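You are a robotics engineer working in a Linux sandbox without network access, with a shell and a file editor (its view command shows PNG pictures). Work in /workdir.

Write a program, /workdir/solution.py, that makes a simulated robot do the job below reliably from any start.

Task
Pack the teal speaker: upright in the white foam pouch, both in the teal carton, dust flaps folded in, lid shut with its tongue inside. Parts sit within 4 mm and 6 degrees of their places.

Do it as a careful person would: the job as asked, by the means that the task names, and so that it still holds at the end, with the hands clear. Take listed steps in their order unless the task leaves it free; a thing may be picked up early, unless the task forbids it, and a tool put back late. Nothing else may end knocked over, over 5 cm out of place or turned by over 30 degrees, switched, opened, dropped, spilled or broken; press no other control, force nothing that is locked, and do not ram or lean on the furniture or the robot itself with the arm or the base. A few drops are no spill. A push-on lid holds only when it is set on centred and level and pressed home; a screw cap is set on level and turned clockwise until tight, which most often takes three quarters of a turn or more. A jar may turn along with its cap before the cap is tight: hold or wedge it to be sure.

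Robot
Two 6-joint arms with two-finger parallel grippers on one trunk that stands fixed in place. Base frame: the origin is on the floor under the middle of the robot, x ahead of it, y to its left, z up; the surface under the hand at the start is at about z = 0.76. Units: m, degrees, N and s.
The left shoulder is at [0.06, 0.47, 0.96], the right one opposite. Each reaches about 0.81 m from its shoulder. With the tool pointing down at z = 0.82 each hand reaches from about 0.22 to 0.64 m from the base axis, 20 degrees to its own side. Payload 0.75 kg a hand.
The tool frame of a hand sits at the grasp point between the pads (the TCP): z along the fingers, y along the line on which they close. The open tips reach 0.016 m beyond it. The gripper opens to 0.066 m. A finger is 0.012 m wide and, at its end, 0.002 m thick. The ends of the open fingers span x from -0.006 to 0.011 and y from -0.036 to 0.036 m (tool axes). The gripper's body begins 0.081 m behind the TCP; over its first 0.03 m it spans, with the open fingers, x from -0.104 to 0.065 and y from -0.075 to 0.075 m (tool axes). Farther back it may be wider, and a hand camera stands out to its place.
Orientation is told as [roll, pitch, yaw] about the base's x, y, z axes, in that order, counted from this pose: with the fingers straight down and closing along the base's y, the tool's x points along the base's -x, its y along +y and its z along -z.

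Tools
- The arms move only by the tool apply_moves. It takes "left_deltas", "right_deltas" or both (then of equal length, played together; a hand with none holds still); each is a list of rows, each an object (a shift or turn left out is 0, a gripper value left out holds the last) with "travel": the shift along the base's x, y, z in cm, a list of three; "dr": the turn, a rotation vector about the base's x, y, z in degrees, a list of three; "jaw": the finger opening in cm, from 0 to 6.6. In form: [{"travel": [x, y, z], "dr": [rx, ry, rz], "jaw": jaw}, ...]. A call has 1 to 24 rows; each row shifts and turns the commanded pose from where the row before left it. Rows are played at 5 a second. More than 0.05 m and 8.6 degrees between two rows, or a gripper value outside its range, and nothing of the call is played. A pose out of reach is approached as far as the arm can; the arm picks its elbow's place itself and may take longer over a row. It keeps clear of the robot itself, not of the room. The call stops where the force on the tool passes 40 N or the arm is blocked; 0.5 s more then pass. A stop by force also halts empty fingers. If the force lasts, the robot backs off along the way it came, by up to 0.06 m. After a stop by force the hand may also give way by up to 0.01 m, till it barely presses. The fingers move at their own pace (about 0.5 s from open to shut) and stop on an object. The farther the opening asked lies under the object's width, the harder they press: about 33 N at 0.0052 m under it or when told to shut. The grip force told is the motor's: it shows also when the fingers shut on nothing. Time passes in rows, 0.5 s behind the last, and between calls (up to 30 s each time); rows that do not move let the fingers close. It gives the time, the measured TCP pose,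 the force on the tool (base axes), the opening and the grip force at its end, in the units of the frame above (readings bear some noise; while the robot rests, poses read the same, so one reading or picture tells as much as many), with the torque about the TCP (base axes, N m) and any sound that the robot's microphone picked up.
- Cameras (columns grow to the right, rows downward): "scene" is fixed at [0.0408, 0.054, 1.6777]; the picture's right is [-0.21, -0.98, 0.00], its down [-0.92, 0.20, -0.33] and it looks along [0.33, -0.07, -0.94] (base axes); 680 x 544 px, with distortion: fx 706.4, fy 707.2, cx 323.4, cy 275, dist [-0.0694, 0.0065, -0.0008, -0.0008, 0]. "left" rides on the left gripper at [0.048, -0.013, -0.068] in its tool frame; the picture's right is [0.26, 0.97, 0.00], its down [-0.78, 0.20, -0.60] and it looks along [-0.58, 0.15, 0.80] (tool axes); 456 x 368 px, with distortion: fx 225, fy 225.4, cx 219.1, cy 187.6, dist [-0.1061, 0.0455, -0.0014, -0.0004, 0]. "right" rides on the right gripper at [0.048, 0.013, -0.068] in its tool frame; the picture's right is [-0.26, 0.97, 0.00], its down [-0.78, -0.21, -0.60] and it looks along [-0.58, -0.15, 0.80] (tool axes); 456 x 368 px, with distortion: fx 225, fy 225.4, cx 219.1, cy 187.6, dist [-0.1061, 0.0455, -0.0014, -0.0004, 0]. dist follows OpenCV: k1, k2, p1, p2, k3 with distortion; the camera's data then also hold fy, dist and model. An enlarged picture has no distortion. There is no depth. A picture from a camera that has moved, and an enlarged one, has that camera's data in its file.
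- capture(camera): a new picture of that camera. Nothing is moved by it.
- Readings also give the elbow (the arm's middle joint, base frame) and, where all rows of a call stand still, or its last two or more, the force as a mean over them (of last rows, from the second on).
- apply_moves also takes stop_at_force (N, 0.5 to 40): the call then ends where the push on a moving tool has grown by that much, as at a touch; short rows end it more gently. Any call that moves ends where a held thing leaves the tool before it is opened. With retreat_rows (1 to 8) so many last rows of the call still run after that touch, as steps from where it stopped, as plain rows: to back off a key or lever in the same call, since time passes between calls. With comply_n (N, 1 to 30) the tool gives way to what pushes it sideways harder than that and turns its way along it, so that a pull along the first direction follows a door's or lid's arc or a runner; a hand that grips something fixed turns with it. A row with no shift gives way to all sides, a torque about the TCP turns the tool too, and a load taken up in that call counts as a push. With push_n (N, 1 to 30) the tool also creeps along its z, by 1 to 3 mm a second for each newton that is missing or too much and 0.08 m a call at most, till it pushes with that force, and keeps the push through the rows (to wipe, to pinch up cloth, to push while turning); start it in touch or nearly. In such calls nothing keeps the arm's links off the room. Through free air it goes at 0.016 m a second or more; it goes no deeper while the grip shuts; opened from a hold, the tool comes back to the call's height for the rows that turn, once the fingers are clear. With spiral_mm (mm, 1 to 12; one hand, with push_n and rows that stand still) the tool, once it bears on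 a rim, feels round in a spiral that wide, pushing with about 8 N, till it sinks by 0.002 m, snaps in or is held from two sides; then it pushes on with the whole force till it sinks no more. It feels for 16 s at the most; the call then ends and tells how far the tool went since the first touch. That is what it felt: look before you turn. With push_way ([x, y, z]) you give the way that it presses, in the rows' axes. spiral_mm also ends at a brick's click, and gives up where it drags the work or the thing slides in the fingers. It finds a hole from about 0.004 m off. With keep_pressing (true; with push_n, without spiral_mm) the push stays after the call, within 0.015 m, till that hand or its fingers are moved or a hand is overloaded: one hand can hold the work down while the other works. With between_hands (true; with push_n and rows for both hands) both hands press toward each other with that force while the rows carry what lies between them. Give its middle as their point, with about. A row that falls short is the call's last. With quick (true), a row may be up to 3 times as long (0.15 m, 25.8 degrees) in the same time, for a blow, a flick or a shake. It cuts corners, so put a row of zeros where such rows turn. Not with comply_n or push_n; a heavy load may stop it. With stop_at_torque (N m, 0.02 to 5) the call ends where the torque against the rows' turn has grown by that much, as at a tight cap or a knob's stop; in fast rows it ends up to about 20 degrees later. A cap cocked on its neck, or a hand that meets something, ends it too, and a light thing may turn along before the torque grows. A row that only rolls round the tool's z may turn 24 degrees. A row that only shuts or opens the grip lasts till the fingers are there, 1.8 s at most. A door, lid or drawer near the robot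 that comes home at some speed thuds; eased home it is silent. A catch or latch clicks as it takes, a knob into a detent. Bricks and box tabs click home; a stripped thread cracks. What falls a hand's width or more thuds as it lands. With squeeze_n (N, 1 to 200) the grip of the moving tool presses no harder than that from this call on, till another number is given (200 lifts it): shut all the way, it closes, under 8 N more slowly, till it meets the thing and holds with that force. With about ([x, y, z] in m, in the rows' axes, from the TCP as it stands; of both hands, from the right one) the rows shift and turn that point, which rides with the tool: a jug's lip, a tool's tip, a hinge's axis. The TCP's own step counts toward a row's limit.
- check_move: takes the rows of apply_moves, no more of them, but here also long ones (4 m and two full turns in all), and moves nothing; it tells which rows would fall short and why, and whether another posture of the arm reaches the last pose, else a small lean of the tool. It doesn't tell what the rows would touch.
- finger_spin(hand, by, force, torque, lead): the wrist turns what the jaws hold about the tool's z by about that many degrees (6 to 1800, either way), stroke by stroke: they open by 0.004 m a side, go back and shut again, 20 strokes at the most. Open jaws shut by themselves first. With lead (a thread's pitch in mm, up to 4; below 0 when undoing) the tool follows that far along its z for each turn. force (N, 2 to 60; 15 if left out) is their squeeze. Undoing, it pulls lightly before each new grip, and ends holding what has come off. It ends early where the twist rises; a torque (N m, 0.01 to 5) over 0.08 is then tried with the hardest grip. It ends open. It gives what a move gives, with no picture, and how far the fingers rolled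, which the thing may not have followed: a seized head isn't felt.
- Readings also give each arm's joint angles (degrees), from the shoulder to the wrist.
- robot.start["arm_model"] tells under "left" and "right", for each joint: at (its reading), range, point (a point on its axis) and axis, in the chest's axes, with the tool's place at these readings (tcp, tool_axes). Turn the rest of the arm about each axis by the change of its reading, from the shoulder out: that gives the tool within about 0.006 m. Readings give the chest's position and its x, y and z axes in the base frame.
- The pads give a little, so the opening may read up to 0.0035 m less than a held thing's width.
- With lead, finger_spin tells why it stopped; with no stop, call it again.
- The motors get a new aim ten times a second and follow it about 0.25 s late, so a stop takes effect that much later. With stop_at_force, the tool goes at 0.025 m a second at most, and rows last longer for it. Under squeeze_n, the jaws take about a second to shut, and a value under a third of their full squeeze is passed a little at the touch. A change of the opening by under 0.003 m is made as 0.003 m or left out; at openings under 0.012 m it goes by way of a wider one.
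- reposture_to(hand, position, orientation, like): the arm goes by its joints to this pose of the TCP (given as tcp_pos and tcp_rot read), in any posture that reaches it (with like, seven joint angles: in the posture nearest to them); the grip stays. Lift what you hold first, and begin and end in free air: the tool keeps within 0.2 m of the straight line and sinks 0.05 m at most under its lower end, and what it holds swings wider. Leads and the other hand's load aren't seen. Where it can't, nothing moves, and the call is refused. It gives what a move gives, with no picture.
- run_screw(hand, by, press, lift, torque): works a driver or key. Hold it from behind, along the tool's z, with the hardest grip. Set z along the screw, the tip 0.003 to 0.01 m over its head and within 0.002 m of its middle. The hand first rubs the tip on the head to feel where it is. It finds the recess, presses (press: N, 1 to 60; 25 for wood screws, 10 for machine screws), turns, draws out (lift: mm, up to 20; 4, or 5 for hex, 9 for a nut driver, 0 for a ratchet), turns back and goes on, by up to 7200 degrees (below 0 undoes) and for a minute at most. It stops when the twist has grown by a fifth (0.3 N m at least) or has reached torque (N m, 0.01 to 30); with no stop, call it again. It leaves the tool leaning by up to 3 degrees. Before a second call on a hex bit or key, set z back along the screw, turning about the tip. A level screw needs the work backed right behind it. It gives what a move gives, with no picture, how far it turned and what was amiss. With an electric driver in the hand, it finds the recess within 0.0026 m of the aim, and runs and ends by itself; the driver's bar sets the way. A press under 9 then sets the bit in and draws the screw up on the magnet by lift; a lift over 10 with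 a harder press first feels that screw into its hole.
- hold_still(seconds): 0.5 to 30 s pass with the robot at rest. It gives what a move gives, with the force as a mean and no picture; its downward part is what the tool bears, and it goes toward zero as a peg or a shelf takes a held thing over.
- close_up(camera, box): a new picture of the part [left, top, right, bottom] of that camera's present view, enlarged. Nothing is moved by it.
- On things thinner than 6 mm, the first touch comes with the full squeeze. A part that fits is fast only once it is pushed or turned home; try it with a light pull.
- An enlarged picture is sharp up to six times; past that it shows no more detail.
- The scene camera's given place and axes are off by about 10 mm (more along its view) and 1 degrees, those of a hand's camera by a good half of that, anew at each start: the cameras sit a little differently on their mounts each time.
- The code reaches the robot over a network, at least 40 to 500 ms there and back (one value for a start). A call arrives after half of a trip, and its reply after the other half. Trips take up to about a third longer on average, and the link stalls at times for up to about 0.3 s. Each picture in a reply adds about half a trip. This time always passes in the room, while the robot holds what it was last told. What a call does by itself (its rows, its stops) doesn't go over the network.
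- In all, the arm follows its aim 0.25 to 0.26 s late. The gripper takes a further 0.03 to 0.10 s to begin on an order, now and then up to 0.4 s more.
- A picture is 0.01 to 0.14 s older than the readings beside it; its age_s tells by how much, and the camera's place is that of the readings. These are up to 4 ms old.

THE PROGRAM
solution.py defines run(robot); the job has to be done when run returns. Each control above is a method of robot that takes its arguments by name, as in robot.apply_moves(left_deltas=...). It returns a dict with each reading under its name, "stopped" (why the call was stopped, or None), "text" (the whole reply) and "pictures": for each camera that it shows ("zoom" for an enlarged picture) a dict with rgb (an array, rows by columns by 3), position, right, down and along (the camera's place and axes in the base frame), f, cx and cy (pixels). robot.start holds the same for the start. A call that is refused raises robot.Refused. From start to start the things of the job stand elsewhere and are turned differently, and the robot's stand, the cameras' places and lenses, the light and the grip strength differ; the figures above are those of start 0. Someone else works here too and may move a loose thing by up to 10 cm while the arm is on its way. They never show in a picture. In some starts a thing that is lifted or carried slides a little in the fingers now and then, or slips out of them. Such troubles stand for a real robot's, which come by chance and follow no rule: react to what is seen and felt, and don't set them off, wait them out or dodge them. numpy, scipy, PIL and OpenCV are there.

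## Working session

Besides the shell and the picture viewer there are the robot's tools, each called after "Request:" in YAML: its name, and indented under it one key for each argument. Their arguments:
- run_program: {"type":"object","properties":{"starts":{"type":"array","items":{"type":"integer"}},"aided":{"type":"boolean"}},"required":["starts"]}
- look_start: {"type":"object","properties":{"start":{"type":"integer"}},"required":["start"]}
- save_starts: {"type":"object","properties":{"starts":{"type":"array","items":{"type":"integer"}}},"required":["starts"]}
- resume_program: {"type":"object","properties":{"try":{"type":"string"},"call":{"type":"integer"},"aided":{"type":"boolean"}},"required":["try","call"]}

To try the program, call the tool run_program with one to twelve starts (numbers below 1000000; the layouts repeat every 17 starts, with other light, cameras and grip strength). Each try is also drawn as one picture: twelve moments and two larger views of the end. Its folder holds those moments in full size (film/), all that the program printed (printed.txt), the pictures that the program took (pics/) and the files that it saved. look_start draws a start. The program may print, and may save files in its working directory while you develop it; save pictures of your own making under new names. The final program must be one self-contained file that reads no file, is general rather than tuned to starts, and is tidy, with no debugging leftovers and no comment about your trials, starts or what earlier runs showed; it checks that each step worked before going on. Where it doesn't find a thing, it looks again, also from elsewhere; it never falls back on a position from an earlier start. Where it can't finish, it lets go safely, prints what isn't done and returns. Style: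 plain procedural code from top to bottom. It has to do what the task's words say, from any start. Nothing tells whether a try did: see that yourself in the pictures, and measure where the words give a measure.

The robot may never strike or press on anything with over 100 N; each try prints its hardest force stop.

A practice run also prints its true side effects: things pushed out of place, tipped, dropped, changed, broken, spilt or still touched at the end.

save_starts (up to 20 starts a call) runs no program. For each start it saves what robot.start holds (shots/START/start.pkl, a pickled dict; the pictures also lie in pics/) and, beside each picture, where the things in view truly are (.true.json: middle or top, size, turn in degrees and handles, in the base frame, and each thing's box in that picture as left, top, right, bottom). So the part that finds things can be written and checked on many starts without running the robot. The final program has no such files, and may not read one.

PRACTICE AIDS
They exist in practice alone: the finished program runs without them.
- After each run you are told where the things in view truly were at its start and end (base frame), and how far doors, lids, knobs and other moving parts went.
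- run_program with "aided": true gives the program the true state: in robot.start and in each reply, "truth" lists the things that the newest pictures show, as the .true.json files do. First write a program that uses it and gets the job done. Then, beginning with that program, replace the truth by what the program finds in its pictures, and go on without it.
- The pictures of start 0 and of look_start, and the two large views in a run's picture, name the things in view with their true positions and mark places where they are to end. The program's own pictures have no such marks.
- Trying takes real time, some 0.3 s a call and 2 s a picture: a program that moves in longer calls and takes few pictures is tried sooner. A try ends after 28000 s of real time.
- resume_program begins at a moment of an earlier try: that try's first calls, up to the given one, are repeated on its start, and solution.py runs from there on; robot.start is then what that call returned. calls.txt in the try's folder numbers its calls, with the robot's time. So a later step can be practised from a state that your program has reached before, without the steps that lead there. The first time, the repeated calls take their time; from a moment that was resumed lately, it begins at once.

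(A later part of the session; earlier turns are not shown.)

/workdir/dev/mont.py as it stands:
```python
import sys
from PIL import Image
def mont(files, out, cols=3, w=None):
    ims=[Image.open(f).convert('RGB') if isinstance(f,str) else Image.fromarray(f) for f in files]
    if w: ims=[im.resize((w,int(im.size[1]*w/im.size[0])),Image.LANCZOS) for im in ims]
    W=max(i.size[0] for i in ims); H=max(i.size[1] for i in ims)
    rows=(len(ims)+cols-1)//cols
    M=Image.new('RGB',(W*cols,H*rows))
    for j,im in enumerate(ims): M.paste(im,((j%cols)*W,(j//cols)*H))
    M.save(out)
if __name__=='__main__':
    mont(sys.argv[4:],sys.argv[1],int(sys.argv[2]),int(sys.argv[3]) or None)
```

```bash
cd /workdir; cat src/i_stand.py src/z_run.py; cat dev/sol_dbg.py dev/exp.py | head -120
```

```text
# ---------------------------------------------------------------- standing a fallen speaker up
# Lying, it is too wide for the fingers. They take it lightly by its knob, and it swings upright as they rise.
# Places in this part are in its frame.

KNOB = np.array([0.0121, 0.0487, 0.023])                         # the fingertips at the knob, if the back is up
KNOB_GRIPS = ((90 * DEG, 7 * DEG), (-90 * DEG, 18 * DEG))        # yaw and lean; the fingers widen more on one side


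def find_knob(arm, things):
    """Turn the fallen speaker's pose the right way, by a look at the two sides that face the arm; returns the knob.

    The foot is not teal near both ends, where its pads are, and the top at the knob and the key between them.
    """
    fallen, square, found = things[FALLEN], grid(0.002, 0.001), []
    patches = np.array([square[:, [0, 2, 1]] + [x, -HALF_SIZE[FALLEN][1], HEIGHT[FALLEN] / 2]
                        for x in (-0.016, 0.016, -0.0305, 0.0305)] + [12 * square + [0, 0, HEIGHT[FALLEN]]])
    for quarter in (frame(rz(k * np.pi / 2)) for k in range(4)):
        side = fallen['pose'] @ quarter
        if np.sin(bearing(arm, side[:3, 3]) - yaw_of(side)) > 0:
            move(arm, [within_reach(arm, tips_at(side, [0, -0.12, OVER_ALL], np.pi / 2), TIP, 25 * DEG)])
            pic, T = look(arm, things, FALLEN)
            teal = sample(channels(pic)[..., 1], pixels(pic, apply(T @ quarter, patches))).mean(1)
            signs = (teal[:2] - teal[2:4]) / (teal[:2] + teal[2:4] + 0.05)
            knob = KNOB * [1 if teal[4] > teal.max() / 2 else -1, 1, 1]
            found += [(quarter, knob, signs.min()), (quarter @ FLIPS[1], knob, -signs.max())]
    quarter, knob, clearness = best_of(found)
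    if clearness < 0.2:
        raise Trouble('the top of the fallen speaker is not made out')
    fallen['pose'] = fallen['pose'] @ quarter
    reshape(fallen, FIRST_FORM[FALLEN])
    return knob


def knob_grip(arm, points, area, pose, knob):
    """The best way to stand up a speaker that lies at some pose, as (cost, the hand's yaw, its lean)."""
    inside = (pose[:2, 3] > area[0] + 0.03).all() and (pose[:2, 3] < area[1]).all()
    ways = [(pose_cost(arm, points, tips_at(pose, knob, yaw, lean), TIP, 3 * DEG) + lean / (6 * DEG)
             + pose_cost(arm, points, tips_at(pose, [knob[0], 0, HEIGHT['speaker']], yaw), TIP, 5 * DEG), yaw, lean)
            for yaw, lean in KNOB_GRIPS if inside]
    return min(ways, default=(np.inf, 0, 0))


def slide_clear(arm, things, points, area, knob):
    """Press on the fallen speaker and draw it to where the hand gets at its knob."""
    fallen, low, best = things[FALLEN], points[points[:, 2] < TABLE + 0.06], (np.inf, None, None)
    start = fallen['pose']
    beside = min(room_from_above(low, fallen, start), 0.005)
    for step in grid(0.15, 0.015):
        way = [frame(p=u * step) @ start for u in (0, 0.1, 0.3, 0.5, 0.75, 1)]
        cost = norm(step) / 0.06 + knob_grip(arm, points, area + [[0.008], [-0.008]], way[-1], knob)[0]
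        if cost < best[0] and all(room_from_above(low, fallen, pose) >= beside for pose in way):
            for yaw in np.arange(0, 360, 45) * DEG:
                poses = [tips_at(pose, [0, 0, HEIGHT[FALLEN]], yaw) for pose in (start, way[-1])]
                total = cost + sum(pose_cost(arm, points, H, TIP, 8 * DEG) for H in poses) / 2
                best = min(best, (total, poses, way[-1]), key=lambda entry: entry[0])
    if best[0] == np.inf:
        raise Trouble('there is no room to stand the speaker up')
    first, last = (within_reach(arm, H, TIP, 8 * DEG) for H in best[1])
    move(arm, [lifted(arm, first, OVER_ALL), shift(z=0.012) @ first], jaw=0.045)
    settle(arm, shift(z=0.012) @ first, TIP, within=0.002)
    move(arm, [shift(z=-0.015) @ H for H in (first, last)] + [shift(z=0.01) @ last], step=0.008, touching=True)
    fallen['pose'] = best[2]


def stand_up(arm, things, area):
    """Lift the fallen speaker by its knob, set its foot's edge down and lead the top over it."""
    fallen = things[FALLEN]
    beyond = [(area[1, 0] + 0.03, y, TABLE + z) for y in np.arange(-0.4, 0.4, 0.02) for z in (0.05, 0.09)]
    points = np.r_[obstacles(things, but=[FALLEN]), beyond]
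    view_from_above(arm, things, FALLEN, bearing(arm, fallen['pose'][:3, 3]), doubt=0.03)
    knob = find_knob(arm, things)
    for _ in range(3):
        cost, yaw, lean = knob_grip(arm, points, area, fallen['pose'], knob)
        if cost < np.inf:
            break
        slide_clear(arm, things, points, area, knob)
        view_from_above(arm, things, FALLEN, doubt=0.03)
    else:
        raise Trouble('the fallen speaker does not slide clear')

    def at(y, z, share=1):
        return within_reach(arm, tips_at(fallen['pose'], [knob[0], y, z], yaw, share * lean), TIP, 6 * DEG)

    view_from_above(arm, things, FALLEN, yaw_of(fallen['pose']) + yaw)
    move(arm, [at(knob[1], 0.09)], jaw=0.036)
    look(arm, things, FALLEN, doubt=0.006, needed=False)
    for H in (at(knob[1] + 0.004, 0.06), at(knob[1] + 0.003, knob[2]), at(*knob[1:])):
        move(arm, [H], step=0.012)
        settle(arm, H, TIP, below=0.003)
    set_jaw(arm, 0, squeeze_n=7)
    if not 0.017 < arm['gap'] < 0.025:
        raise Trouble('the knob is not in the fingers')
    move(arm, [at(0.04, 0.065, 0.7), at(0.02, 0.105, 0), at(0.02, 0.089, 0), at(-0.002, 0.087, 0)],
         step=0.006, touching=True)
    set_jaw(arm, 0.036)


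# ---------------------------------------------------------------- the job

def distance(arm, thing):
    return norm((thing['pose'][:3, 3] - arm['shoulder'])[:2])


def nearest(arms, thing):
    return min((arm for arm in arms if not arm['held']), key=lambda arm: distance(arm, thing))


def make_ready(arms, arm, things):
    """Clear the way for an arm, and calibrate it if this is its first turn."""
    for other in arms:
        if other is not arm:
            park(other)
    if not arm['ready']:
        names = [name for name in things if name != 'speaker' and things[name]['pose'] is not None]
        get_ready(arm, things, min(names, key=lambda name: distance(arm, things[name]) - 0.15 * (name == 'pouch')))


def withdraw(arms):
    """Open the fingers that hold nothing, and park both hands; the carton is stood down where it is."""
    for arm in arms:
        drive(arm, [], touching=True)
        if arm['held'] and arm['held']['name'] == 'carton':
            move(arm, [shift(z=TABLE - apply(hand(arm), lowest_point(arm))[2]) @ hand(arm)], step=0.01, touching=True)
            let_go(arm)
        if arm['held'] and arm['gap'] < 0.03:
            forget_load(arm)
        if arm['shut'] and not arm['held']:
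            set_jaw(arm, min(arm['gap'] + 0.014, WIDE))
        park(arm)
        if not arm['held'] and arm['gap'] < 0.06:
            set_jaw(arm, WIDE, squeeze_n=200)


def empty_hands(arms, things, area):
    """Set down what a hand still holds, at a free place or else where it came from."""
    for arm in arms:
        if arm['held']:
            place = way_aside([arm], things, area, arm['held']['name'])[3]
            set_down(arm, things, arm['origin'] if place is None else place)


def survey(arms, things, bench, pic):
    """Lay out the work area; the first look of a hand shows the scene camera's error."""
    area, sighted = work_area(pic, things), things['pouch']['pose']
    make_ready(arms, nearest(arms, things['pouch']), things)
    error = (things['pouch']['pose'] - sighted)[:2, 3]
    for name in ('speaker', 'carton'):
        things[name]['pose'] = shift(*error) @ things[name]['pose']
    bench.update(area=area + error, error=error)
    things['carton']['berth'] = frame(rz(5 * DEG), [max(0.35, bench['area'][0, 0] + 0.062), 0.135, TABLE])


def scene_picture(robot, bench):
    """A picture of the scene, and the camera's pose put right by its error."""
    pic = robot.capture(camera='scene')['pictures']['scene']
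    return pic, shift(*bench['error']) @ camera_of(pic)


def find_fallen(robot, arms, things, bench):
    """Look for a speaker that has fallen over and stand it up; returns its pose as then seen, or None."""
    fallen = new_thing(FALLEN)
    fallen['pose'] = find(arms, fallen, *scene_picture(robot, bench))
    if fallen['pose'] is None:
        return None
    print('The speaker has fallen over.')
    arm, around = nearest(arms, fallen), {**things, FALLEN: fallen}
    make_ready(arms, arm, things)
    stand_up(arm, around, bench['area'])
    withdraw(arms)
    return find(arms, things['speaker'], *scene_picture(robot, bench))


def take_stock(robot, arms, things, bench):
    """Find every thing anew, also one that has dropped into its container, and free the hands."""
    withdraw(arms)
    (pic, view), first = scene_picture(robot, bench), dict(transfers(things)[:1])
    for name in ('carton', 'pouch', 'speaker'):
        thing = things.get(name)
        if thing is None or any(arm['held'] is thing for arm in arms):
            continue
        thing['touches'] += 1
        if name in first and bench['area'] is not None and things[first[name]]['pose'] is not None:
            arm, thing['pose'] = nearest(arms, things[first[name]]), None
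            make_ready(arms, arm, things)
            if is_seated(arm, things, name, first[name]):
                continue
        pose = find(arms, thing, pic, view)
        if pose is None and name == 'speaker' and bench['area'] is not None:
            pose = find_fallen(robot, arms, things, bench)
        if pose is None:
            raise Trouble('the %s is not in sight' % name)
        thing['pose'] = pose
        if name == 'pouch' and thing['contents']:
            arm = nearest(arms, thing)
            make_ready(arms, arm, things)
            if not shows_speaker(arm, things, name):
                thing.update(contents=[], seats=thing['seats'][:0])
                things['speaker'] = new_thing('speaker')
    if bench['area'] is None:
        survey(arms, things, bench, pic)
    empty_hands(arms, things, bench['area'])


def carry(arms, things, name, arm, hold, goal):
    """Bring a thing into a container, which the hand first measures with its view free, or to a place."""
    make_ready(arms, arm, things)
    if isinstance(goal, str):
        place = best_way([(0, arm, hold)], obstacles({}), [things[goal]['pose'] @ flip for flip in FLIPS],
                         (HEIGHT[goal], HEIGHT[goal] / 3))[3]
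        view_from_above(arm, things, goal, None if place is None else yaw_of(place @ inv(hold) @ frame(DOWN)), 0.03)
        pick(arm, things, name, hold)
        put_into(arm, things, goal)
    else:
        pick(arm, things, name, hold)
        set_down(arm, things, goal)


def pack(arms, things, area):
    """Put the speaker into the pouch and the pouch into the carton, and have that at its berth."""
    carton = things['carton']
    if carton['contents'] and carton['form'][LID] < 120 * DEG:
        return
    for _ in range(18):
        step = centring_move(arms, things)
        if not step and not transfers(things) and at_berth(carton):
            return
        carry(arms, things, *(step or next_move(arms, things, area)))
    raise Trouble('the things were moved about to no end')


def run(robot):
    arms = [new_arm(robot, side) for side in ('left', 'right')]
    things = {name: new_thing(name) for name in ('speaker', 'pouch', 'carton')}
    bench, shut = dict(area=None, error=np.zeros(2)), False
    for _ in range(8):
        try:
            take_stock(robot, arms, things, bench)
            pack(arms, things, bench['area'])
            for arm in arms[::-1]:
                make_ready(arms, arm, things)
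            shut_carton(arms, things)
            shut = True
            break
        except (Trouble, robot.Refused) as trouble:
            print('Going on from a new look:', trouble)
    try:
        withdraw(arms)
        empty_hands(arms, things, bench['area'])
        withdraw(arms)
    except (Trouble, robot.Refused) as trouble:
        print('The hands are not clear:', trouble)
    undone = ['the %s is not in the %s' % pair for pair in transfers(things)] + ['the carton is not shut'] * (not shut)
    for name, off in zip(('pouch', 'speaker'), norm(things['carton']['seats'], axis=1)):
        print('The %s was last seen %.1f mm from its place.' % (name, 1000 * off))
        undone += ['the %s is not within 4 mm of its place' % name] * int(off > 0.004)
    print('Not done: ' + ', '.join(undone) if undone else 'The speaker is packed and the carton is shut.')
import sys, os; sys.path.insert(0, '/workdir/dev')
import dbg
def run(robot):
    dbg.S['limit'] = 900
    try: dbg.m.run(dbg.Proxy(robot))
    except dbg.TimeUp: print('time up')
    dbg.log('END', dbg.state(), dbg.now())
import sys; sys.path.insert(0, '/workdir/dev')
import dbg
from dbg import *
m = dbg.m
RUN, CK, CALL = '076_start73', 172, 180
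GOALS = [(0.37, -0.08, 140, False), (0.37, -0.06, 185, True), (0.36, -0.06, 100, False)]     # lying yaw, grille up
def run(robot):
    start = robot.start
    robot, arms, things, bench = dbg.restore(robot, RUN, CK)
    S['calls'] = CALL
    left, arm = arms
    tool = tool_read(start, 'right'); arm.update(q=inverse(arm, tool), held=None)
    arm['aim'] = forward(arm, arm['q'] + arm['sag'])
    for goal in GOALS + [None]:
        for _ in range(2):
            try: m.take_stock(robot, arms, things, bench); print('OK', state(['speaker', 'pouch']), now(), flush=True); break
            except Trouble as e: print('trouble', e, state(['speaker', 'pouch']), flush=True)
        else: return
        if goal is None: return
        place = frame(rz(goal[2] * DEG), [*goal[:2], TABLE]) @ frame(rx(-38 * DEG), [0, 0, 0.02]) @ FLIPS[not goal[3]]
        cost, a, hold, place = best_way(grips([arm], things, 'speaker'), obstacles(things, but=['speaker']), [place], (0.02, 0))
        if a is None: print('no way', goal); continue
        try:
            m.pick(arm, things, 'speaker', hold)
            m.travel(arm, things, load_at(arm, shift(z=0.02) @ place, 10), (0.05, *CARRY_HEIGHTS))
            m.move(arm, [load_at(arm, place, 5)], step=0.008, touching=True)
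            m.set_jaw(arm, WIDE); forget_load(arm); m.move(arm, [drawn_back(arm, 0.08)], step=0.01)
        except Trouble as e: print('carry trouble', e)
```

```bash
cd /workdir; grep -c "left the tool" runs/0[3-7]*/printed.txt | grep -v ":0"; ls runs/078_start1014 runs/078_start1014/pics | head -60; cat dev/dbg.py
```

```text
runs/032_start0/printed.txt:2
runs/032_start5/printed.txt:1
runs/034_start9/printed.txt:1
runs/054_start25/printed.txt:1
runs/055_start35/printed.txt:1
runs/056_start37/printed.txt:1
runs/061_start1002/printed.txt:1
runs/061_start1006/printed.txt:1
runs/063_start70/printed.txt:1
runs/063_start71/printed.txt:1
runs/063_start72/printed.txt:2
runs/066_start73/printed.txt:1
runs/066_start77/printed.txt:1
runs/066_start82/printed.txt:1
runs/077_start73/printed.txt:1
runs/078_start1014/printed.txt:2
runs/078_start1016/printed.txt:1
runs/078_start1014:
calls.txt
film
film.png
pics
printed.txt
solution.py

runs/078_start1014/pics:
000_left.json
000_left.png
000_right.json
000_right.png
000_scene.json
000_scene.png
006_scene.json
006_scene.png
007_zoom.json
007_zoom.png
010_zoom.json
010_zoom.png
011_zoom.json
011_zoom.png
014_zoom.json
014_zoom.png
016_zoom.json
016_zoom.png
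018_zoom.json
018_zoom.png
019_zoom.json
019_zoom.png
023_zoom.json
023_zoom.png
025_zoom.json
025_zoom.png
028_zoom.json
028_zoom.png
031_zoom.json
031_zoom.png
033_zoom.json
033_zoom.png
048_scene.json
048_scene.png
051_zoom.json
051_zoom.png
053_zoom.json
053_zoom.png
056_zoom.json
056_zoom.png
058_zoom.json
058_zoom.png
068_zoom.json
068_zoom.png
070_zoom.json
070_zoom.png
075_zoom.json
075_zoom.png
082_zoom.json
082_zoom.png
084_zoom.json
"""Development wrapper: logs truth, calls and fit overlays of main.py."""
import sys, time, pickle, os; sys.path.insert(0, '/workdir')
import numpy as np, cv2
import main as m
from main import *
from PIL import Image
np.set_printoptions(precision=2, suppress=True, linewidth=200)
S = dict(truth={}, n=0, calls=0, out=open('dbg.txt', 'w'), t0=time.time(), fits=[])
NAMES = {'teal carton': 'carton', 'white foam pouch': 'pouch', 'teal speaker': 'speaker', 'left teal dust flap': 'f+', 'right teal dust flap': 'f-', 'teal carton lid': 'lid', 'tongue of the teal carton': 'tongue'}
def log(*a):
    print(f"[{S['calls']}]", *a, file=S['out'], flush=True)
def note(r):
    for t in r.get('truth') or []:
        if t['name'] in NAMES: S['truth'][NAMES[t['name']]] = t
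def state(only=None):
    o = []
    for n, t in sorted(S['truth'].items()):
        if only and n not in only: continue
        o.append(f"{n} {t['now']}" if 'now' in t else f"{n[:3]} {np.round(np.array(t['centre'])*1000).astype(int).tolist()} {t.get('yaw')} t{t.get('tilt')}")
    return ' '.join(o)
FOLDS = ('f+', 'f-', 'lid', 'tongue')
def true_pose(n):
    t = S['truth'][n]; return frame(rz(t['yaw']*DEG), [*t['centre'][:2], t['centre'][2]-t['size'][2]/2])
def six(T): x = to_six(T); return np.r_[x[:3]*1000, x[3:]/DEG]
class TimeUp(Exception): pass
class Proxy:
    def __init__(s, robot): s.r = robot; s.start = robot.start; s.Refused = robot.Refused; note(robot.start)
    def __getattr__(s, k):
        f = getattr(s.r, k)
        def call(**kw):
            r = f(**kw); S['calls'] += 1; note(r); S['clock'] = r.get('clock', S.get('clock', 0)); S['reply'] = r
            extra = [l for l in r['text'].split('\n') if l and not l.startswith(('left_', 'right_', 'chest', 'clock', 'taken', 'left joints', 'right joints', 'truth')) and 'times;' not in l]
            extra = [l for l in extra if not l.startswith('stops so far')]
            if r.get('stopped') or extra: log('  !', k, r.get('stopped'), ' | '.join(extra)[:300])
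            if S['clock'] > S.get('limit', 9e9) and not S.get('over'): S['over'] = True; raise TimeUp()
            return r
        return call
def overlay(pic, mesh, T, others, q):
    img = pic['rgb'].copy()
    try: e = m.outline(mesh, T, others)
    except Exception: return
    for p, s in zip(pixels(pic, apply(T, e['P'])), is_strong(e)):
        if np.abs(p).max() < 3000: cv2.circle(img, tuple(np.round(p*16).astype(int)), 16, (255, 0, 0) if s else (0, 0, 255), -1, cv2.LINE_AA, 4)
    cv2.putText(img, f"{S['n']} c{S['calls']} q{q:.2f}", (4, 16), 0, 0.55, (255, 255, 0), 2)
    Image.fromarray(img).save(f"fit_{S['n']:03d}.jpg", quality=85); S['n'] += 1
_fit = m.fit
def fit(pic, build, T, form, others, *a, **k):
    U, f, q = _fit(pic, build, T, form, others, *a, **k); overlay(pic, build(f), U, others, q); S['q'] = q; S['form'] = f; S.setdefault('qs', []).append(q)
    return U, f, q
m.fit = fit
def wrap(name, before=None, after=None):
    f = getattr(m, name)
    def g(*a, **k):
        x = before(*a, **k) if before else None
        try: r = f(*a, **k)
        except Trouble as e: log('FAIL', name, e, 'fit', S['n']-1, round(S.get('q', 0), 2)); raise
        if after: after(x, r, *a, **k)
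        return r
    setattr(m, name, g); globals()[name] = g
def clock(): return S.get('clock', 0)
def now(): return f't={clock()} real={time.time()-S["t0"]:.0f}'
def after_look(before, r, arm, things, name, *a, **k):
    if r[1] is None: return log('look', arm['side'][0], name, 'fit', S['n']-1, f"q{S['q']:.2f}", 'NONE')
    T = hand(arm) @ arm['mount'] @ r[1]
    log('look', arm['side'][0], name, 'fit', S['n']-1, f"q{S['q']:.2f}", 'change', six(inv(before) @ things[name]['pose'])[[0, 1, 2, 5]].round(1), 'tilt', (T[:2, 2]/DEG).round(1),
        *(('vs truth', ((things[name]['pose']-true_pose(name))[:3, 3]*1000).round(1)) if name in S['truth'] else ()),
        *(('folds', (things[name]['form']/DEG).round(1), state(FOLDS)) if name == 'carton' and not arm['held'] else ()))
wrap('look', lambda arm, things, name, *a, **k: things[name]['pose'], after_look)
wrap('find_fingers', None, lambda x, r, arm: log('fingers', arm['side'][0], f'q{S["q"]:.2f}', six(inv(arm['given']) @ arm['mount'])[:3]))
wrap('find_on_bench', None, lambda x, r, pic, view, thing: log('bench', thing['name'], 'fit', S['n']-1, f"q{S.get('q', 0):.2f}", None if r is None else six(r)[[0, 1, 5]].round(), state([thing['name']])))
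err = lambda arm, H, point: ((apply(hand(arm), point)-apply(H, point))*1000).round(1)
def before_settle(arm, H, point, **k): S['settle'] = (H, point, [err(arm, H, point)])
def after_settle(x, r, arm, H, point, **k): log('  settle', *S.pop('settle')[2], 'turn', six(inv(H) @ hand(arm))[3:].round(1), 'elbow', round(arm['q'][2]/DEG))
wrap('settle', before_settle, after_settle)
wrap('drive', None, lambda x, r, arm, *a, **k: 'settle' in S and S['settle'][2].append(err(arm, *S['settle'][:2])))
wrap('set_jaw', None, lambda x, r, arm, gap, **k: log('  jaw', gap, k, arm['gap'], r.get(arm['side']+'_finger_force'), state(['carton', 'pouch', 'speaker', 'lid', 'tongue'] if len(S['world'][1]) == 1 else ['pouch', 'speaker'])))
wrap('lower', None, lambda x, r, arm, above, H, point, *a: log('  lower', r, err(arm, H, point)))
wrap('measure_hold', lambda arm, *a: arm['hold'], lambda x, r, arm, *a: log('  hold', r, 'fit', S['n']-1, f"q{S['q']:.2f}", 'gap', arm['gap'], 'change', six(inv(x @ shift(z=0.08)) @ arm['hold'] @ shift(z=0.08)).round(1), 'tips', (apply(inv(arm['hold']), TIP)*1000).round(1)))
wrap('next_move', None, lambda x, r, *a: log('== move', r[0], r[1]['side'], 'pitch', round(tilt_of(frame(DOWN) @ r[2])/DEG), r[3] if isinstance(r[3], str) else six(r[3])[[0, 1, 5]].round(), now()))
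def rel(a, b):
    if a not in S['truth'] or b not in S['truth']: return ''
    x = six(inv(true_pose(b)) @ true_pose(a)); return np.r_[x[:3], (x[5]+90) % 180-90].round(1)
wrap('is_seated', None, lambda x, r, arm, things, name, c: log('SEAT', name, r, 'q', np.round(S['qs'][-2:], 2), 'seen', ((things[c]['contents'][0]['V'][:128].mean(0)-speaker_mesh()['V'][:128].mean(0))*1000).round(1) if r else '', 'true', rel('speaker', 'pouch'), rel('pouch', 'carton') if c == 'carton' else ''))
wrap('side_view', None, lambda x, r, *a: log('  side view firmness', round(r[0], 1)))
wrap('nudge', None, lambda x, r, arm, step, **k: log('  nudge', (step*1000).round(1), 'z', round(apply(hand(arm), TIP)[2]*1000-760, 1), state(['lid', 'tongue'])))
wrap('survey', None, lambda x, r, arms, things, bench, pic: log('area', bench['area'].ravel().round(3)*1000, 'error', bench['error']*1000))
def checkpoint(tag):
    arms, things, bench = S['world']
    pickle.dump(([{k: v for k, v in arm.items() if k != 'robot'} for arm in arms], things, bench, S['truth']), open(f"ck_{S['calls']}.pkl", 'wb'))
    log('CK', tag, state(), *(('IN', rel('speaker', 'pouch'), rel('pouch', 'carton')) if len(things) == 1 else ()), now())
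def restore(robot, run, call):
    arms, things, bench, truth = pickle.load(open(f'/workdir/runs/{run}/ck_{call}.pkl', 'rb'))
    S['calls'] = call; S['truth'] = truth; robot = Proxy(robot)
    for arm in arms: arm['robot'] = robot
    S['world'] = arms, things, bench
    return robot, arms, things, bench
wrap('take_stock', lambda robot, arms, things, bench: S.update(world=(arms, things, bench)), lambda x, r, *a: checkpoint('stock'))
for name in ('pick', 'carry', 'fold_flap', 'raise_lid', 'get_behind_lid', 'lower_lid', 'tuck_tongue', 'ease_off', 'shut_lid'):
    wrap(name, None, lambda x, r, *a, name=name, **k: checkpoint(name))
wrap('watch_lid', None, lambda x, r, *a, **k: log('  watch lid', round(r[0]/DEG, 1), 'tips', (r[1]*1000).round(1)))
wrap('push_lid', None, lambda x, r, arm, angle: log('  push', round(angle/DEG, 1), 'tips', (apply(inv(arm['carton']) @ hand(arm), TIP)*1000).round(1), 'F', S['reply'].get(arm['side']+'_force')))
wrap('follow', None, lambda x, r, arm, poses, **k: log('  follow miss', err(arm, poses[-1], TIP), 'elbow', round(arm['q'][2]/DEG), state(['carton', 'lid', 'tongue'])))
wrap('centring_move', None, lambda x, r, *a: r and log('== CENTRE', r[1]['side'], 'slant', round(tilt_of(r[3])/DEG, 1), now()))
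wrap('shows_speaker', None, lambda x, r, arm, things, c: log('  SHOWS', c, r, 'q', np.round(S['qs'][-2:], 2), 'seat', (things[c]['seats']*1000).round(1).ravel() if r else '', 'true', rel('speaker', 'pouch'), rel('pouch', 'carton') if c == 'carton' else ''))
S['moves'] = open('moves.txt', 'w')
def before_drive(arm, path, *a, **k): return arm['q'].copy(), arm['sag'].copy(), inverse(arm, arm['aim'])
def after_drive(x, r, arm, path, jaw=None, touching=False, rest=0, **k):
    if len(path): print(S['calls'], arm['side'][0], len(path), int(touching), int(bool(arm['held'])), rest, *(np.r_[x[0], x[1], x[2], path[-1], inverse(arm, arm['aim']), arm['q'], path[max(0, len(path)-4)]]/DEG).round(3), file=S['moves'], flush=True)
wrap('drive', before_drive, after_drive)
wrap('get_ready', None, lambda x, r, arm, *a: log('READY', arm['side'][0], 'offset', (arm['offset']/DEG).round(1), 'trim', six(arm['trim']).round(1), len(arm['views'])))

wrap('find_knob', lambda *a: S.update(qs=[]), lambda x, r, arm, things: log('KNOB', r[0], six(things[FALLEN]['pose'])[[0, 1, 5]].round(), np.round(S['qs'], 2), 'fit', S['n']-1, state(['speaker'])))

wrap('slide_clear', None, lambda x, r, arm, things, *a: log('SLID TO', six(things[FALLEN]['pose'])[[0, 1, 5]].round(), now()))
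wrap('stand_up', None, lambda x, r, *a: log('STOOD', state(['speaker', 'pouch', 'carton']), now()))
```

```bash
cd /workdir; sed -n 1,40p src/h_fold.py; sed -n 150,221p runs/078_start1014/calls.txt | grep -v apply
```

```text
# ---------------------------------------------------------------- shutting the carton
# The carton stands with its front towards the left arm. The right arm works from behind it.
# Places in this part are in the carton's frame.

LAP = 0.012                      # how far a fingertip reaches past the free edge that it pushes
STROKE_GAP = 0.036
TUCK_LEAN = 28 * DEG             # the back of a finger then stands nearly upright
TUCK_LID = 21 * DEG              # the lid's angle while the tongue is bent in
TUCKED = np.array([0, 0.0337, 0.1215])    # the fingertips' place that holds the tongue just inside the wall
BEFORE_LID = np.array([0, 0.065, 0.147])
CLEAR_LID, PRESSED_LID = 26 * DEG, -6 * DEG    # the pushing hand's places on the lid's arc
TONGUE_OUT = 14 * DEG            # a lid that stands higher has its tongue outside
UNFOLDED = 35                    # the tongue's angle in degrees, once its crease is opened


def tips_at(place, point, yaw=0, lean=0):
    """The hand's pose with its fingertips at a point, turned by yaw and leaned to the carton's front."""
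    return place @ frame(rx(-lean) @ rz(yaw) @ DOWN, point) @ frame(p=-TIP)


def on_lid(radius, angle, over=0):
    return np.array([0, *LID_HINGE]) + rx(angle) @ [0, radius, over]


def follow(arm, poses, **options):
    """Pass through some poses, one to a row, while touching the carton."""
    poses = [within_reach(arm, H, TIP, 15 * DEG) for H in poses]
    drive(arm, [joints_for(arm, H) for H in poses], touching=True, **options)


def approach(arm, things, H, away, jaw):
    """Go to the pose H by way of a pose that far away from it."""
    H = within_reach(arm, H, TIP, 15 * DEG)
    travel(arm, things, lifted(arm, shift(*away) @ H, 0), OVER_ALL + np.array([0, 0.03, 0.06]), jaw=jaw)
    move(arm, [H], step=0.02)
    settle(arm, H, TIP, within=0.0025, below=0.003)


def expect(carton, **angles):
    """Note the angles, in degrees, that the folds should have now."""
150 374.3 s close_up
153 385.3 s capture
156 394.6 s capture
159 404.3 s capture
162 413.5 s capture
166 422.8 s capture
168 441.4 s close_up
171 451.4 s capture
174 460.0 s capture
177 470.4 s capture
180 478.7 s capture
184 487.1 s capture
186 505.5 s close_up
189 515.2 s capture
192 523.7 s capture
195 532.6 s capture
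198 542.3 s capture
202 550.1 s capture
204 567.5 s close_up
207 577.5 s capture
210 586.6 s capture
213 595.6 s capture
216 604.5 s capture
```

```bash
cd /workdir; ls runs/078_start1014/pics | grep png | sed -n 22,75p | tr '\n' ' '; ls runs/078_start1014/film
```

```text
068_zoom.png 070_zoom.png 075_zoom.png 082_zoom.png 084_zoom.png 087_zoom.png 096_zoom.png 102_zoom.png 104_zoom.png 106_zoom.png 120_scene.png 121_zoom.png 124_zoom.png 125_zoom.png 127_zoom.png 128_zoom.png 131_zoom.png 132_zoom.png 134_zoom.png 136_zoom.png 139_zoom.png 142_left.png 146_left.png 149_right.png 153_right.png 157_scene.png 160_zoom.png 163_left.png 167_left.png 170_right.png 174_right.png 178_scene.png 180_zoom.png 184_left.png 187_left.png 191_right.png 194_right.png 198_scene.png 200_zoom.png 204_left.png 207_left.png 210_right.png 214_right.png 218_scene.png 220_zoom.png 224_left.png 227_left.png 230_right.png 234_right.png 238_scene.png 240_zoom.png 243_left.png 247_left.png 250_right.png 00_0s.png
01_32s.png
02_62s.png
03_85s.png
04_132s.png
05_167s.png
06_219s.png
07_281s.png
08_345s.png
09_423s.png
10_542s.png
11_615s.png
```

```bash
cd /workdir/runs/078_start1014/pics; python3 - <<'E'
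from PIL import Image
a=Image.open('120_scene.png'); print(a.size)
import json,numpy as np
E
python3 /workdir/dev/mont.py /tmp/m.png 3 500 120_scene.png 121_zoom.png 139_zoom.png 146_left.png 153_right.png 160_zoom.png
```

```text
(680, 544)
```

View /tmp/m.png

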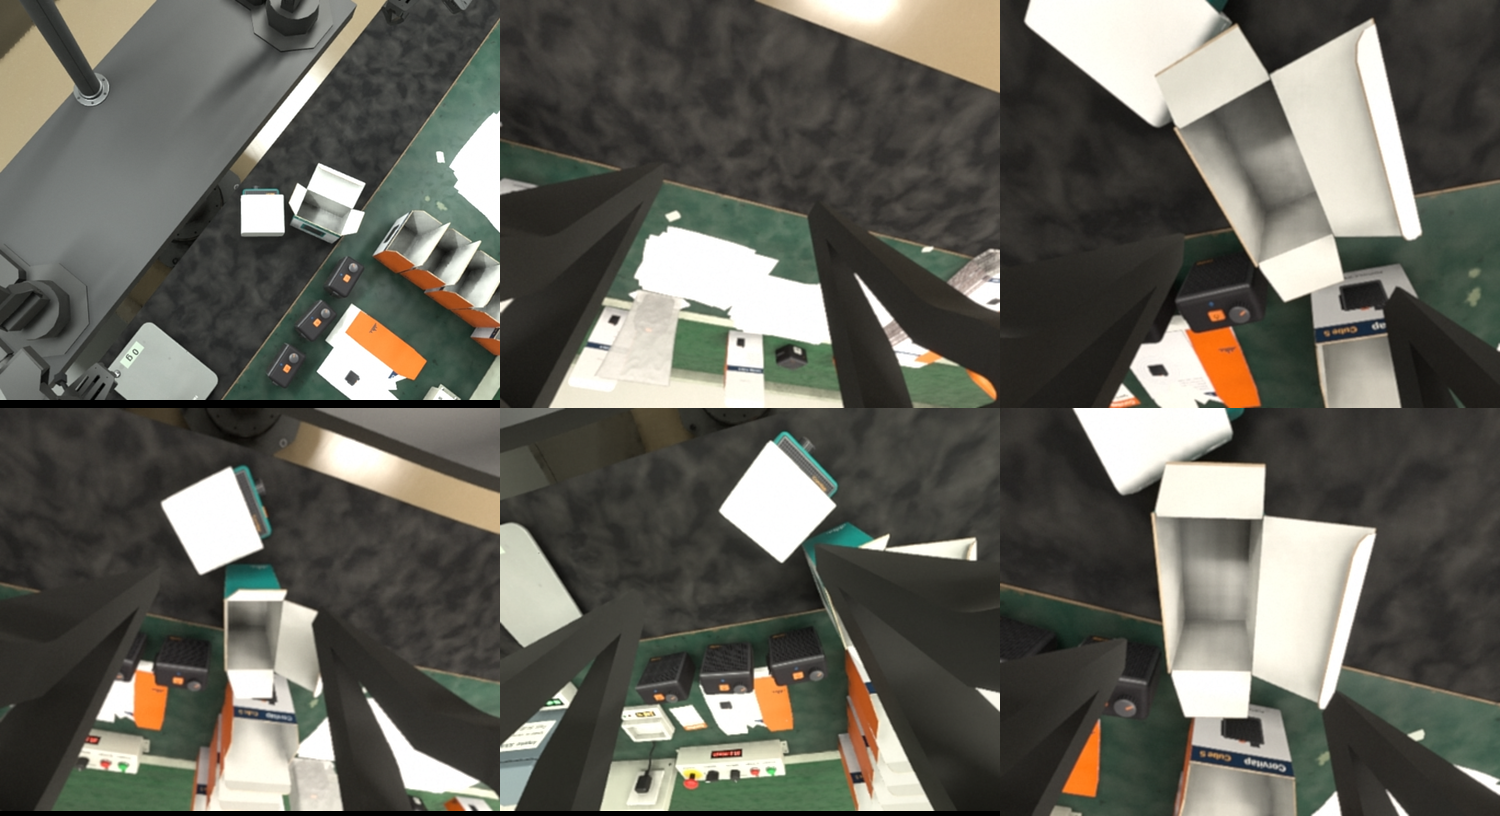

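```bash
cd /workdir; cp -r src dev/src_078; cat dev/ed.py dev/build.sh; grep -n "FALLEN" src/*.py | grep -v i_stand; cat runs/078_start1014/pics/120_scene.json | head -c 900; echo; sed -n 1,60p dev/mock.py
```

```text
def sub(path, old, new, count=1):
    path='/workdir/src/'+path; s=open(path).read(); assert s.count(old)>=1, (path, old); open(path,'w').write(s.replace(old,new,count))
def between(path, a, b, new):
    path='/workdir/src/'+path; s=open(path).read(); i=s.index(a); j=s.index(b,i+1) if b else len(s); open(path,'w').write(s[:i]+new+s[j:])
#!/bin/sh
cat /workdir/src/*.py > /workdir/main.py
src/b_shapes.py:7:FALLEN = 'fallen speaker'
src/b_shapes.py:8:HEIGHT = {'speaker': 0.085, 'pouch': 0.090, 'carton': 0.117, FALLEN: 0.052}
src/b_shapes.py:9:HALF_SIZE = {'speaker': (0.0435, 0.026), 'pouch': (0.0504, 0.031), 'carton': (0.0565, 0.035), FALLEN: (0.0435, 0.0425)}
src/b_shapes.py:84:    lying = frame(rx(-np.pi / 2), [0, -HALF_SIZE[FALLEN][1], HEIGHT[FALLEN] / 2])
src/b_shapes.py:124:BUILD = {'speaker': speaker_mesh, 'pouch': pouch_mesh, 'carton': carton_mesh, FALLEN: fallen_mesh}
src/b_shapes.py:125:FIRST_FORM = {'speaker': np.zeros(0), 'pouch': np.ones(1), 'carton': OPEN_FOLDS, FALLEN: np.ones(2)}
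src/e_look.py:6:FORM_SPREAD = {'speaker': [], 'pouch': [1e-4], 'carton': [0.05] * 4, FALLEN: [0.02] * 2}
src/e_look.py:37:        yaws = np.arange(0, {FALLEN: 90, 'pouch': 180}.get(name, 360), 6) * DEG
src/e_look.py:44:            likely = ((sample(share, uv[None])[0] > 0.3) | (name == FALLEN)) & in_view(pic, uv)
src/z_run.py:64:    fallen = new_thing(FALLEN)
src/z_run.py:69:    arm, around = nearest(arms, fallen), {**things, FALLEN: fallen}
{"position": [0.4046, -0.2183, 2.0233], "right": [0.7847, 0.6199, 0.0], "down": [0.6061, -0.7673, -0.2097], "along": [-0.13, 0.1646, -0.9778], "f": 706.4, "cx": 323.4, "cy": 275.0, "fy": 707.2, "dist": [-0.0694, 0.0065, -0.0008, -0.0008, 0], "model": "radial", "age_s": 0.103}
"""A kinematic stand-in for the simulator: renders the program's own meshes. For logic tests only."""
import sys, json, pickle, copy; sys.path.insert(0, '/workdir')
import numpy as np, cv2
import main as m
from main import *
COL = {DARK: (35, 35, 38), SHADE: (120, 120, 118), WHITE: (235, 235, 230), TEAL: (10, 170, 165)}
N = {'teal carton': 'carton', 'white foam pouch': 'pouch', 'teal speaker': 'speaker'}
def render(meshes, view, f, cx, cy, size, edge):
    w, h = size; S = 2; img = np.zeros((h*S, w*S, 3), np.uint8); img[:] = (150, 120, 80); zb = np.zeros((h*S, w*S), np.float32)
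    table = slab(rect(edge, 0.9, -0.7, 0.7), TABLE-0.02, TABLE, [DARK]*3)
    u, v = np.meshgrid((np.arange(w*S)-(S-1)/2)/S, (np.arange(h*S)-(S-1)/2)/S)
    d = np.stack([(u-cx)/f, (v-cy)/f, np.ones_like(u)], -1).astype(np.float32) @ np.float32(view[:3, :3].T)
    t = (TABLE-view[2, 3])/np.minimum(d[..., 2], -1e-6); img[view[0, 3]+t*d[..., 0] > edge] = (48, 46, 46)
    mesh = moved(join(meshes), inv(view)); C = mesh['V'][mesh['F']]
    for c, col in zip(C, mesh['C']):
        vol = np.linalg.det(c)
        if vol >= 0 or c[:, 2].max() < 0.005: continue
        if c[:, 2].min() < 0.003: x0, y0, x1, y1 = 0, 0, w*S, h*S
        else:
            p = (c[:, :2]/c[:, 2:]*f+[cx, cy])*S
            x0, y0 = np.maximum(p.min(0)-2, 0).astype(int); x1, y1 = np.minimum(p.max(0)+3, [w*S, h*S]).astype(int)
        if x1 <= x0 or y1 <= y0: continue
        X, Y = np.float32((u[0, x0:x1]-cx)/f)[None], np.float32((v[y0:y1, 0]-cy)/f)[:, None]
        e = [np.cross(c[i], c[i-1]) for i in range(3)]; a, b, cc = (np.float32(k[0])*X+np.float32(k[1])*Y+np.float32(k[2]) for k in e)
        near = (a+b+cc)/np.float32(-vol); ok = (a >= 0) & (b >= 0) & (cc >= 0) & (near > zb[y0:y1, x0:x1])
        zb[y0:y1, x0:x1][ok] = near[ok]; img[y0:y1, x0:x1][ok] = (12, 12, 12) if col == 99 else COL[col]
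    return cv2.resize(img, (w, h), interpolation=cv2.INTER_AREA)
class Mock:
    class Refused(Exception): pass
    def __init__(s, layout, hook=None, edge=0.2):
        s.start = pickle.load(open(f'/workdir/shots/{layout}/start.pkl', 'rb')); s.hook = hook; s.edge = edge
        s.pose = {N[t['name']]: frame(rz(t['yaw']*DEG), [*t['centre'][:2], TABLE]) for t in json.load(open(f'/workdir/shots/{layout}/pics/000_scene.true.json'))['things'] if t['name'] in N}
        s.folds = OPEN_FOLDS.copy(); s.inside = {}; s.clock = 0; s.n = 0; s.held = {}; s.events = []
        s.tool = {k: tool_read(s.start, k) for k in ('left', 'right')}; s.gap = {k: WIDE for k in s.tool}
        s.given = {k: inv(s.tool[k]) @ camera_of(s.start['pictures'][k]) for k in s.tool}
        s.mount = {k: s.given[k] @ shift(0.004, -0.003, 0.002) for k in s.tool}
        s.arm = {k: new_arm(s, k) for k in s.tool}
        s.cmd = {k: a['aim'].copy() for k, a in s.arm.items()}; s.q = {k: a['q'].copy() for k, a in s.arm.items()}; s.rng = np.random.default_rng(layout); s.noise = {k: (np.eye(4), np.eye(4)) for k in s.arm}
        for p in s.start['pictures'].values(): p.pop('dist', None); p.pop('fy', None)
    def place(s, n, T):
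        for k, c in s.inside.items():
            if c == n: s.place(k, T @ inv(s.pose[n]) @ s.pose[k])
        s.pose[n] = T
    def reply(s, **k):
        r = dict(stopped=None, text='', clock=round(s.clock, 1), **k); s.n += 1
        for side, T in s.tool.items():
            r[side+'_tcp_pos'] = T[:3, 3].round(4).tolist(); r[side+'_tcp_rot'] = Rotation.from_matrix(T[:3, :3] @ DOWN).as_euler('xyz', degrees=True).round(1).tolist()
            r[side+'_grip_width'] = s.gap[side]; r[side+'_force'] = [0, 0, 0]
        r['truth'] = [dict(name=k, centre=(s.pose[n][:3, 3]+[0, 0, HEIGHT[n]/2]).tolist(), size=[0, 0, HEIGHT[n]], yaw=round(yaw_of(s.pose[n])/DEG), tilt=round(tilt_of(s.pose[n])/DEG)) for k, n in N.items()]
        if s.hook: s.hook(s)
        return r
    def drop(s, side):
        n, _ = s.held.pop(side); T = s.pose[n]; z = TABLE
        for c in ('pouch', 'carton'):
            if c != n and s.inside.get(c) != n and norm((s.pose[c]-T)[:2, 3]) < 0.02 and n != 'carton' and n not in s.inside:
                s.inside[n] = c; z = s.pose[c][2, 3]+SEAT
        s.events.append(f'{n} falls {(T[2,3]-z)*1000:.0f} into {s.inside.get(n)}'); s.place(n, frame(rz(yaw_of(T)), [*T[:2, 3], z]))
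    def apply_moves(s, left_deltas=None, right_deltas=None, **k):
        for side, rows in (('left', left_deltas), ('right', right_deltas)):
            if any('travel' in row for row in rows or []): s.noise[side] = shift(*s.rng.normal(0, 0.0005, 3)), frame(turn(s.rng.normal(0, 0.12*DEG, 3)))
```

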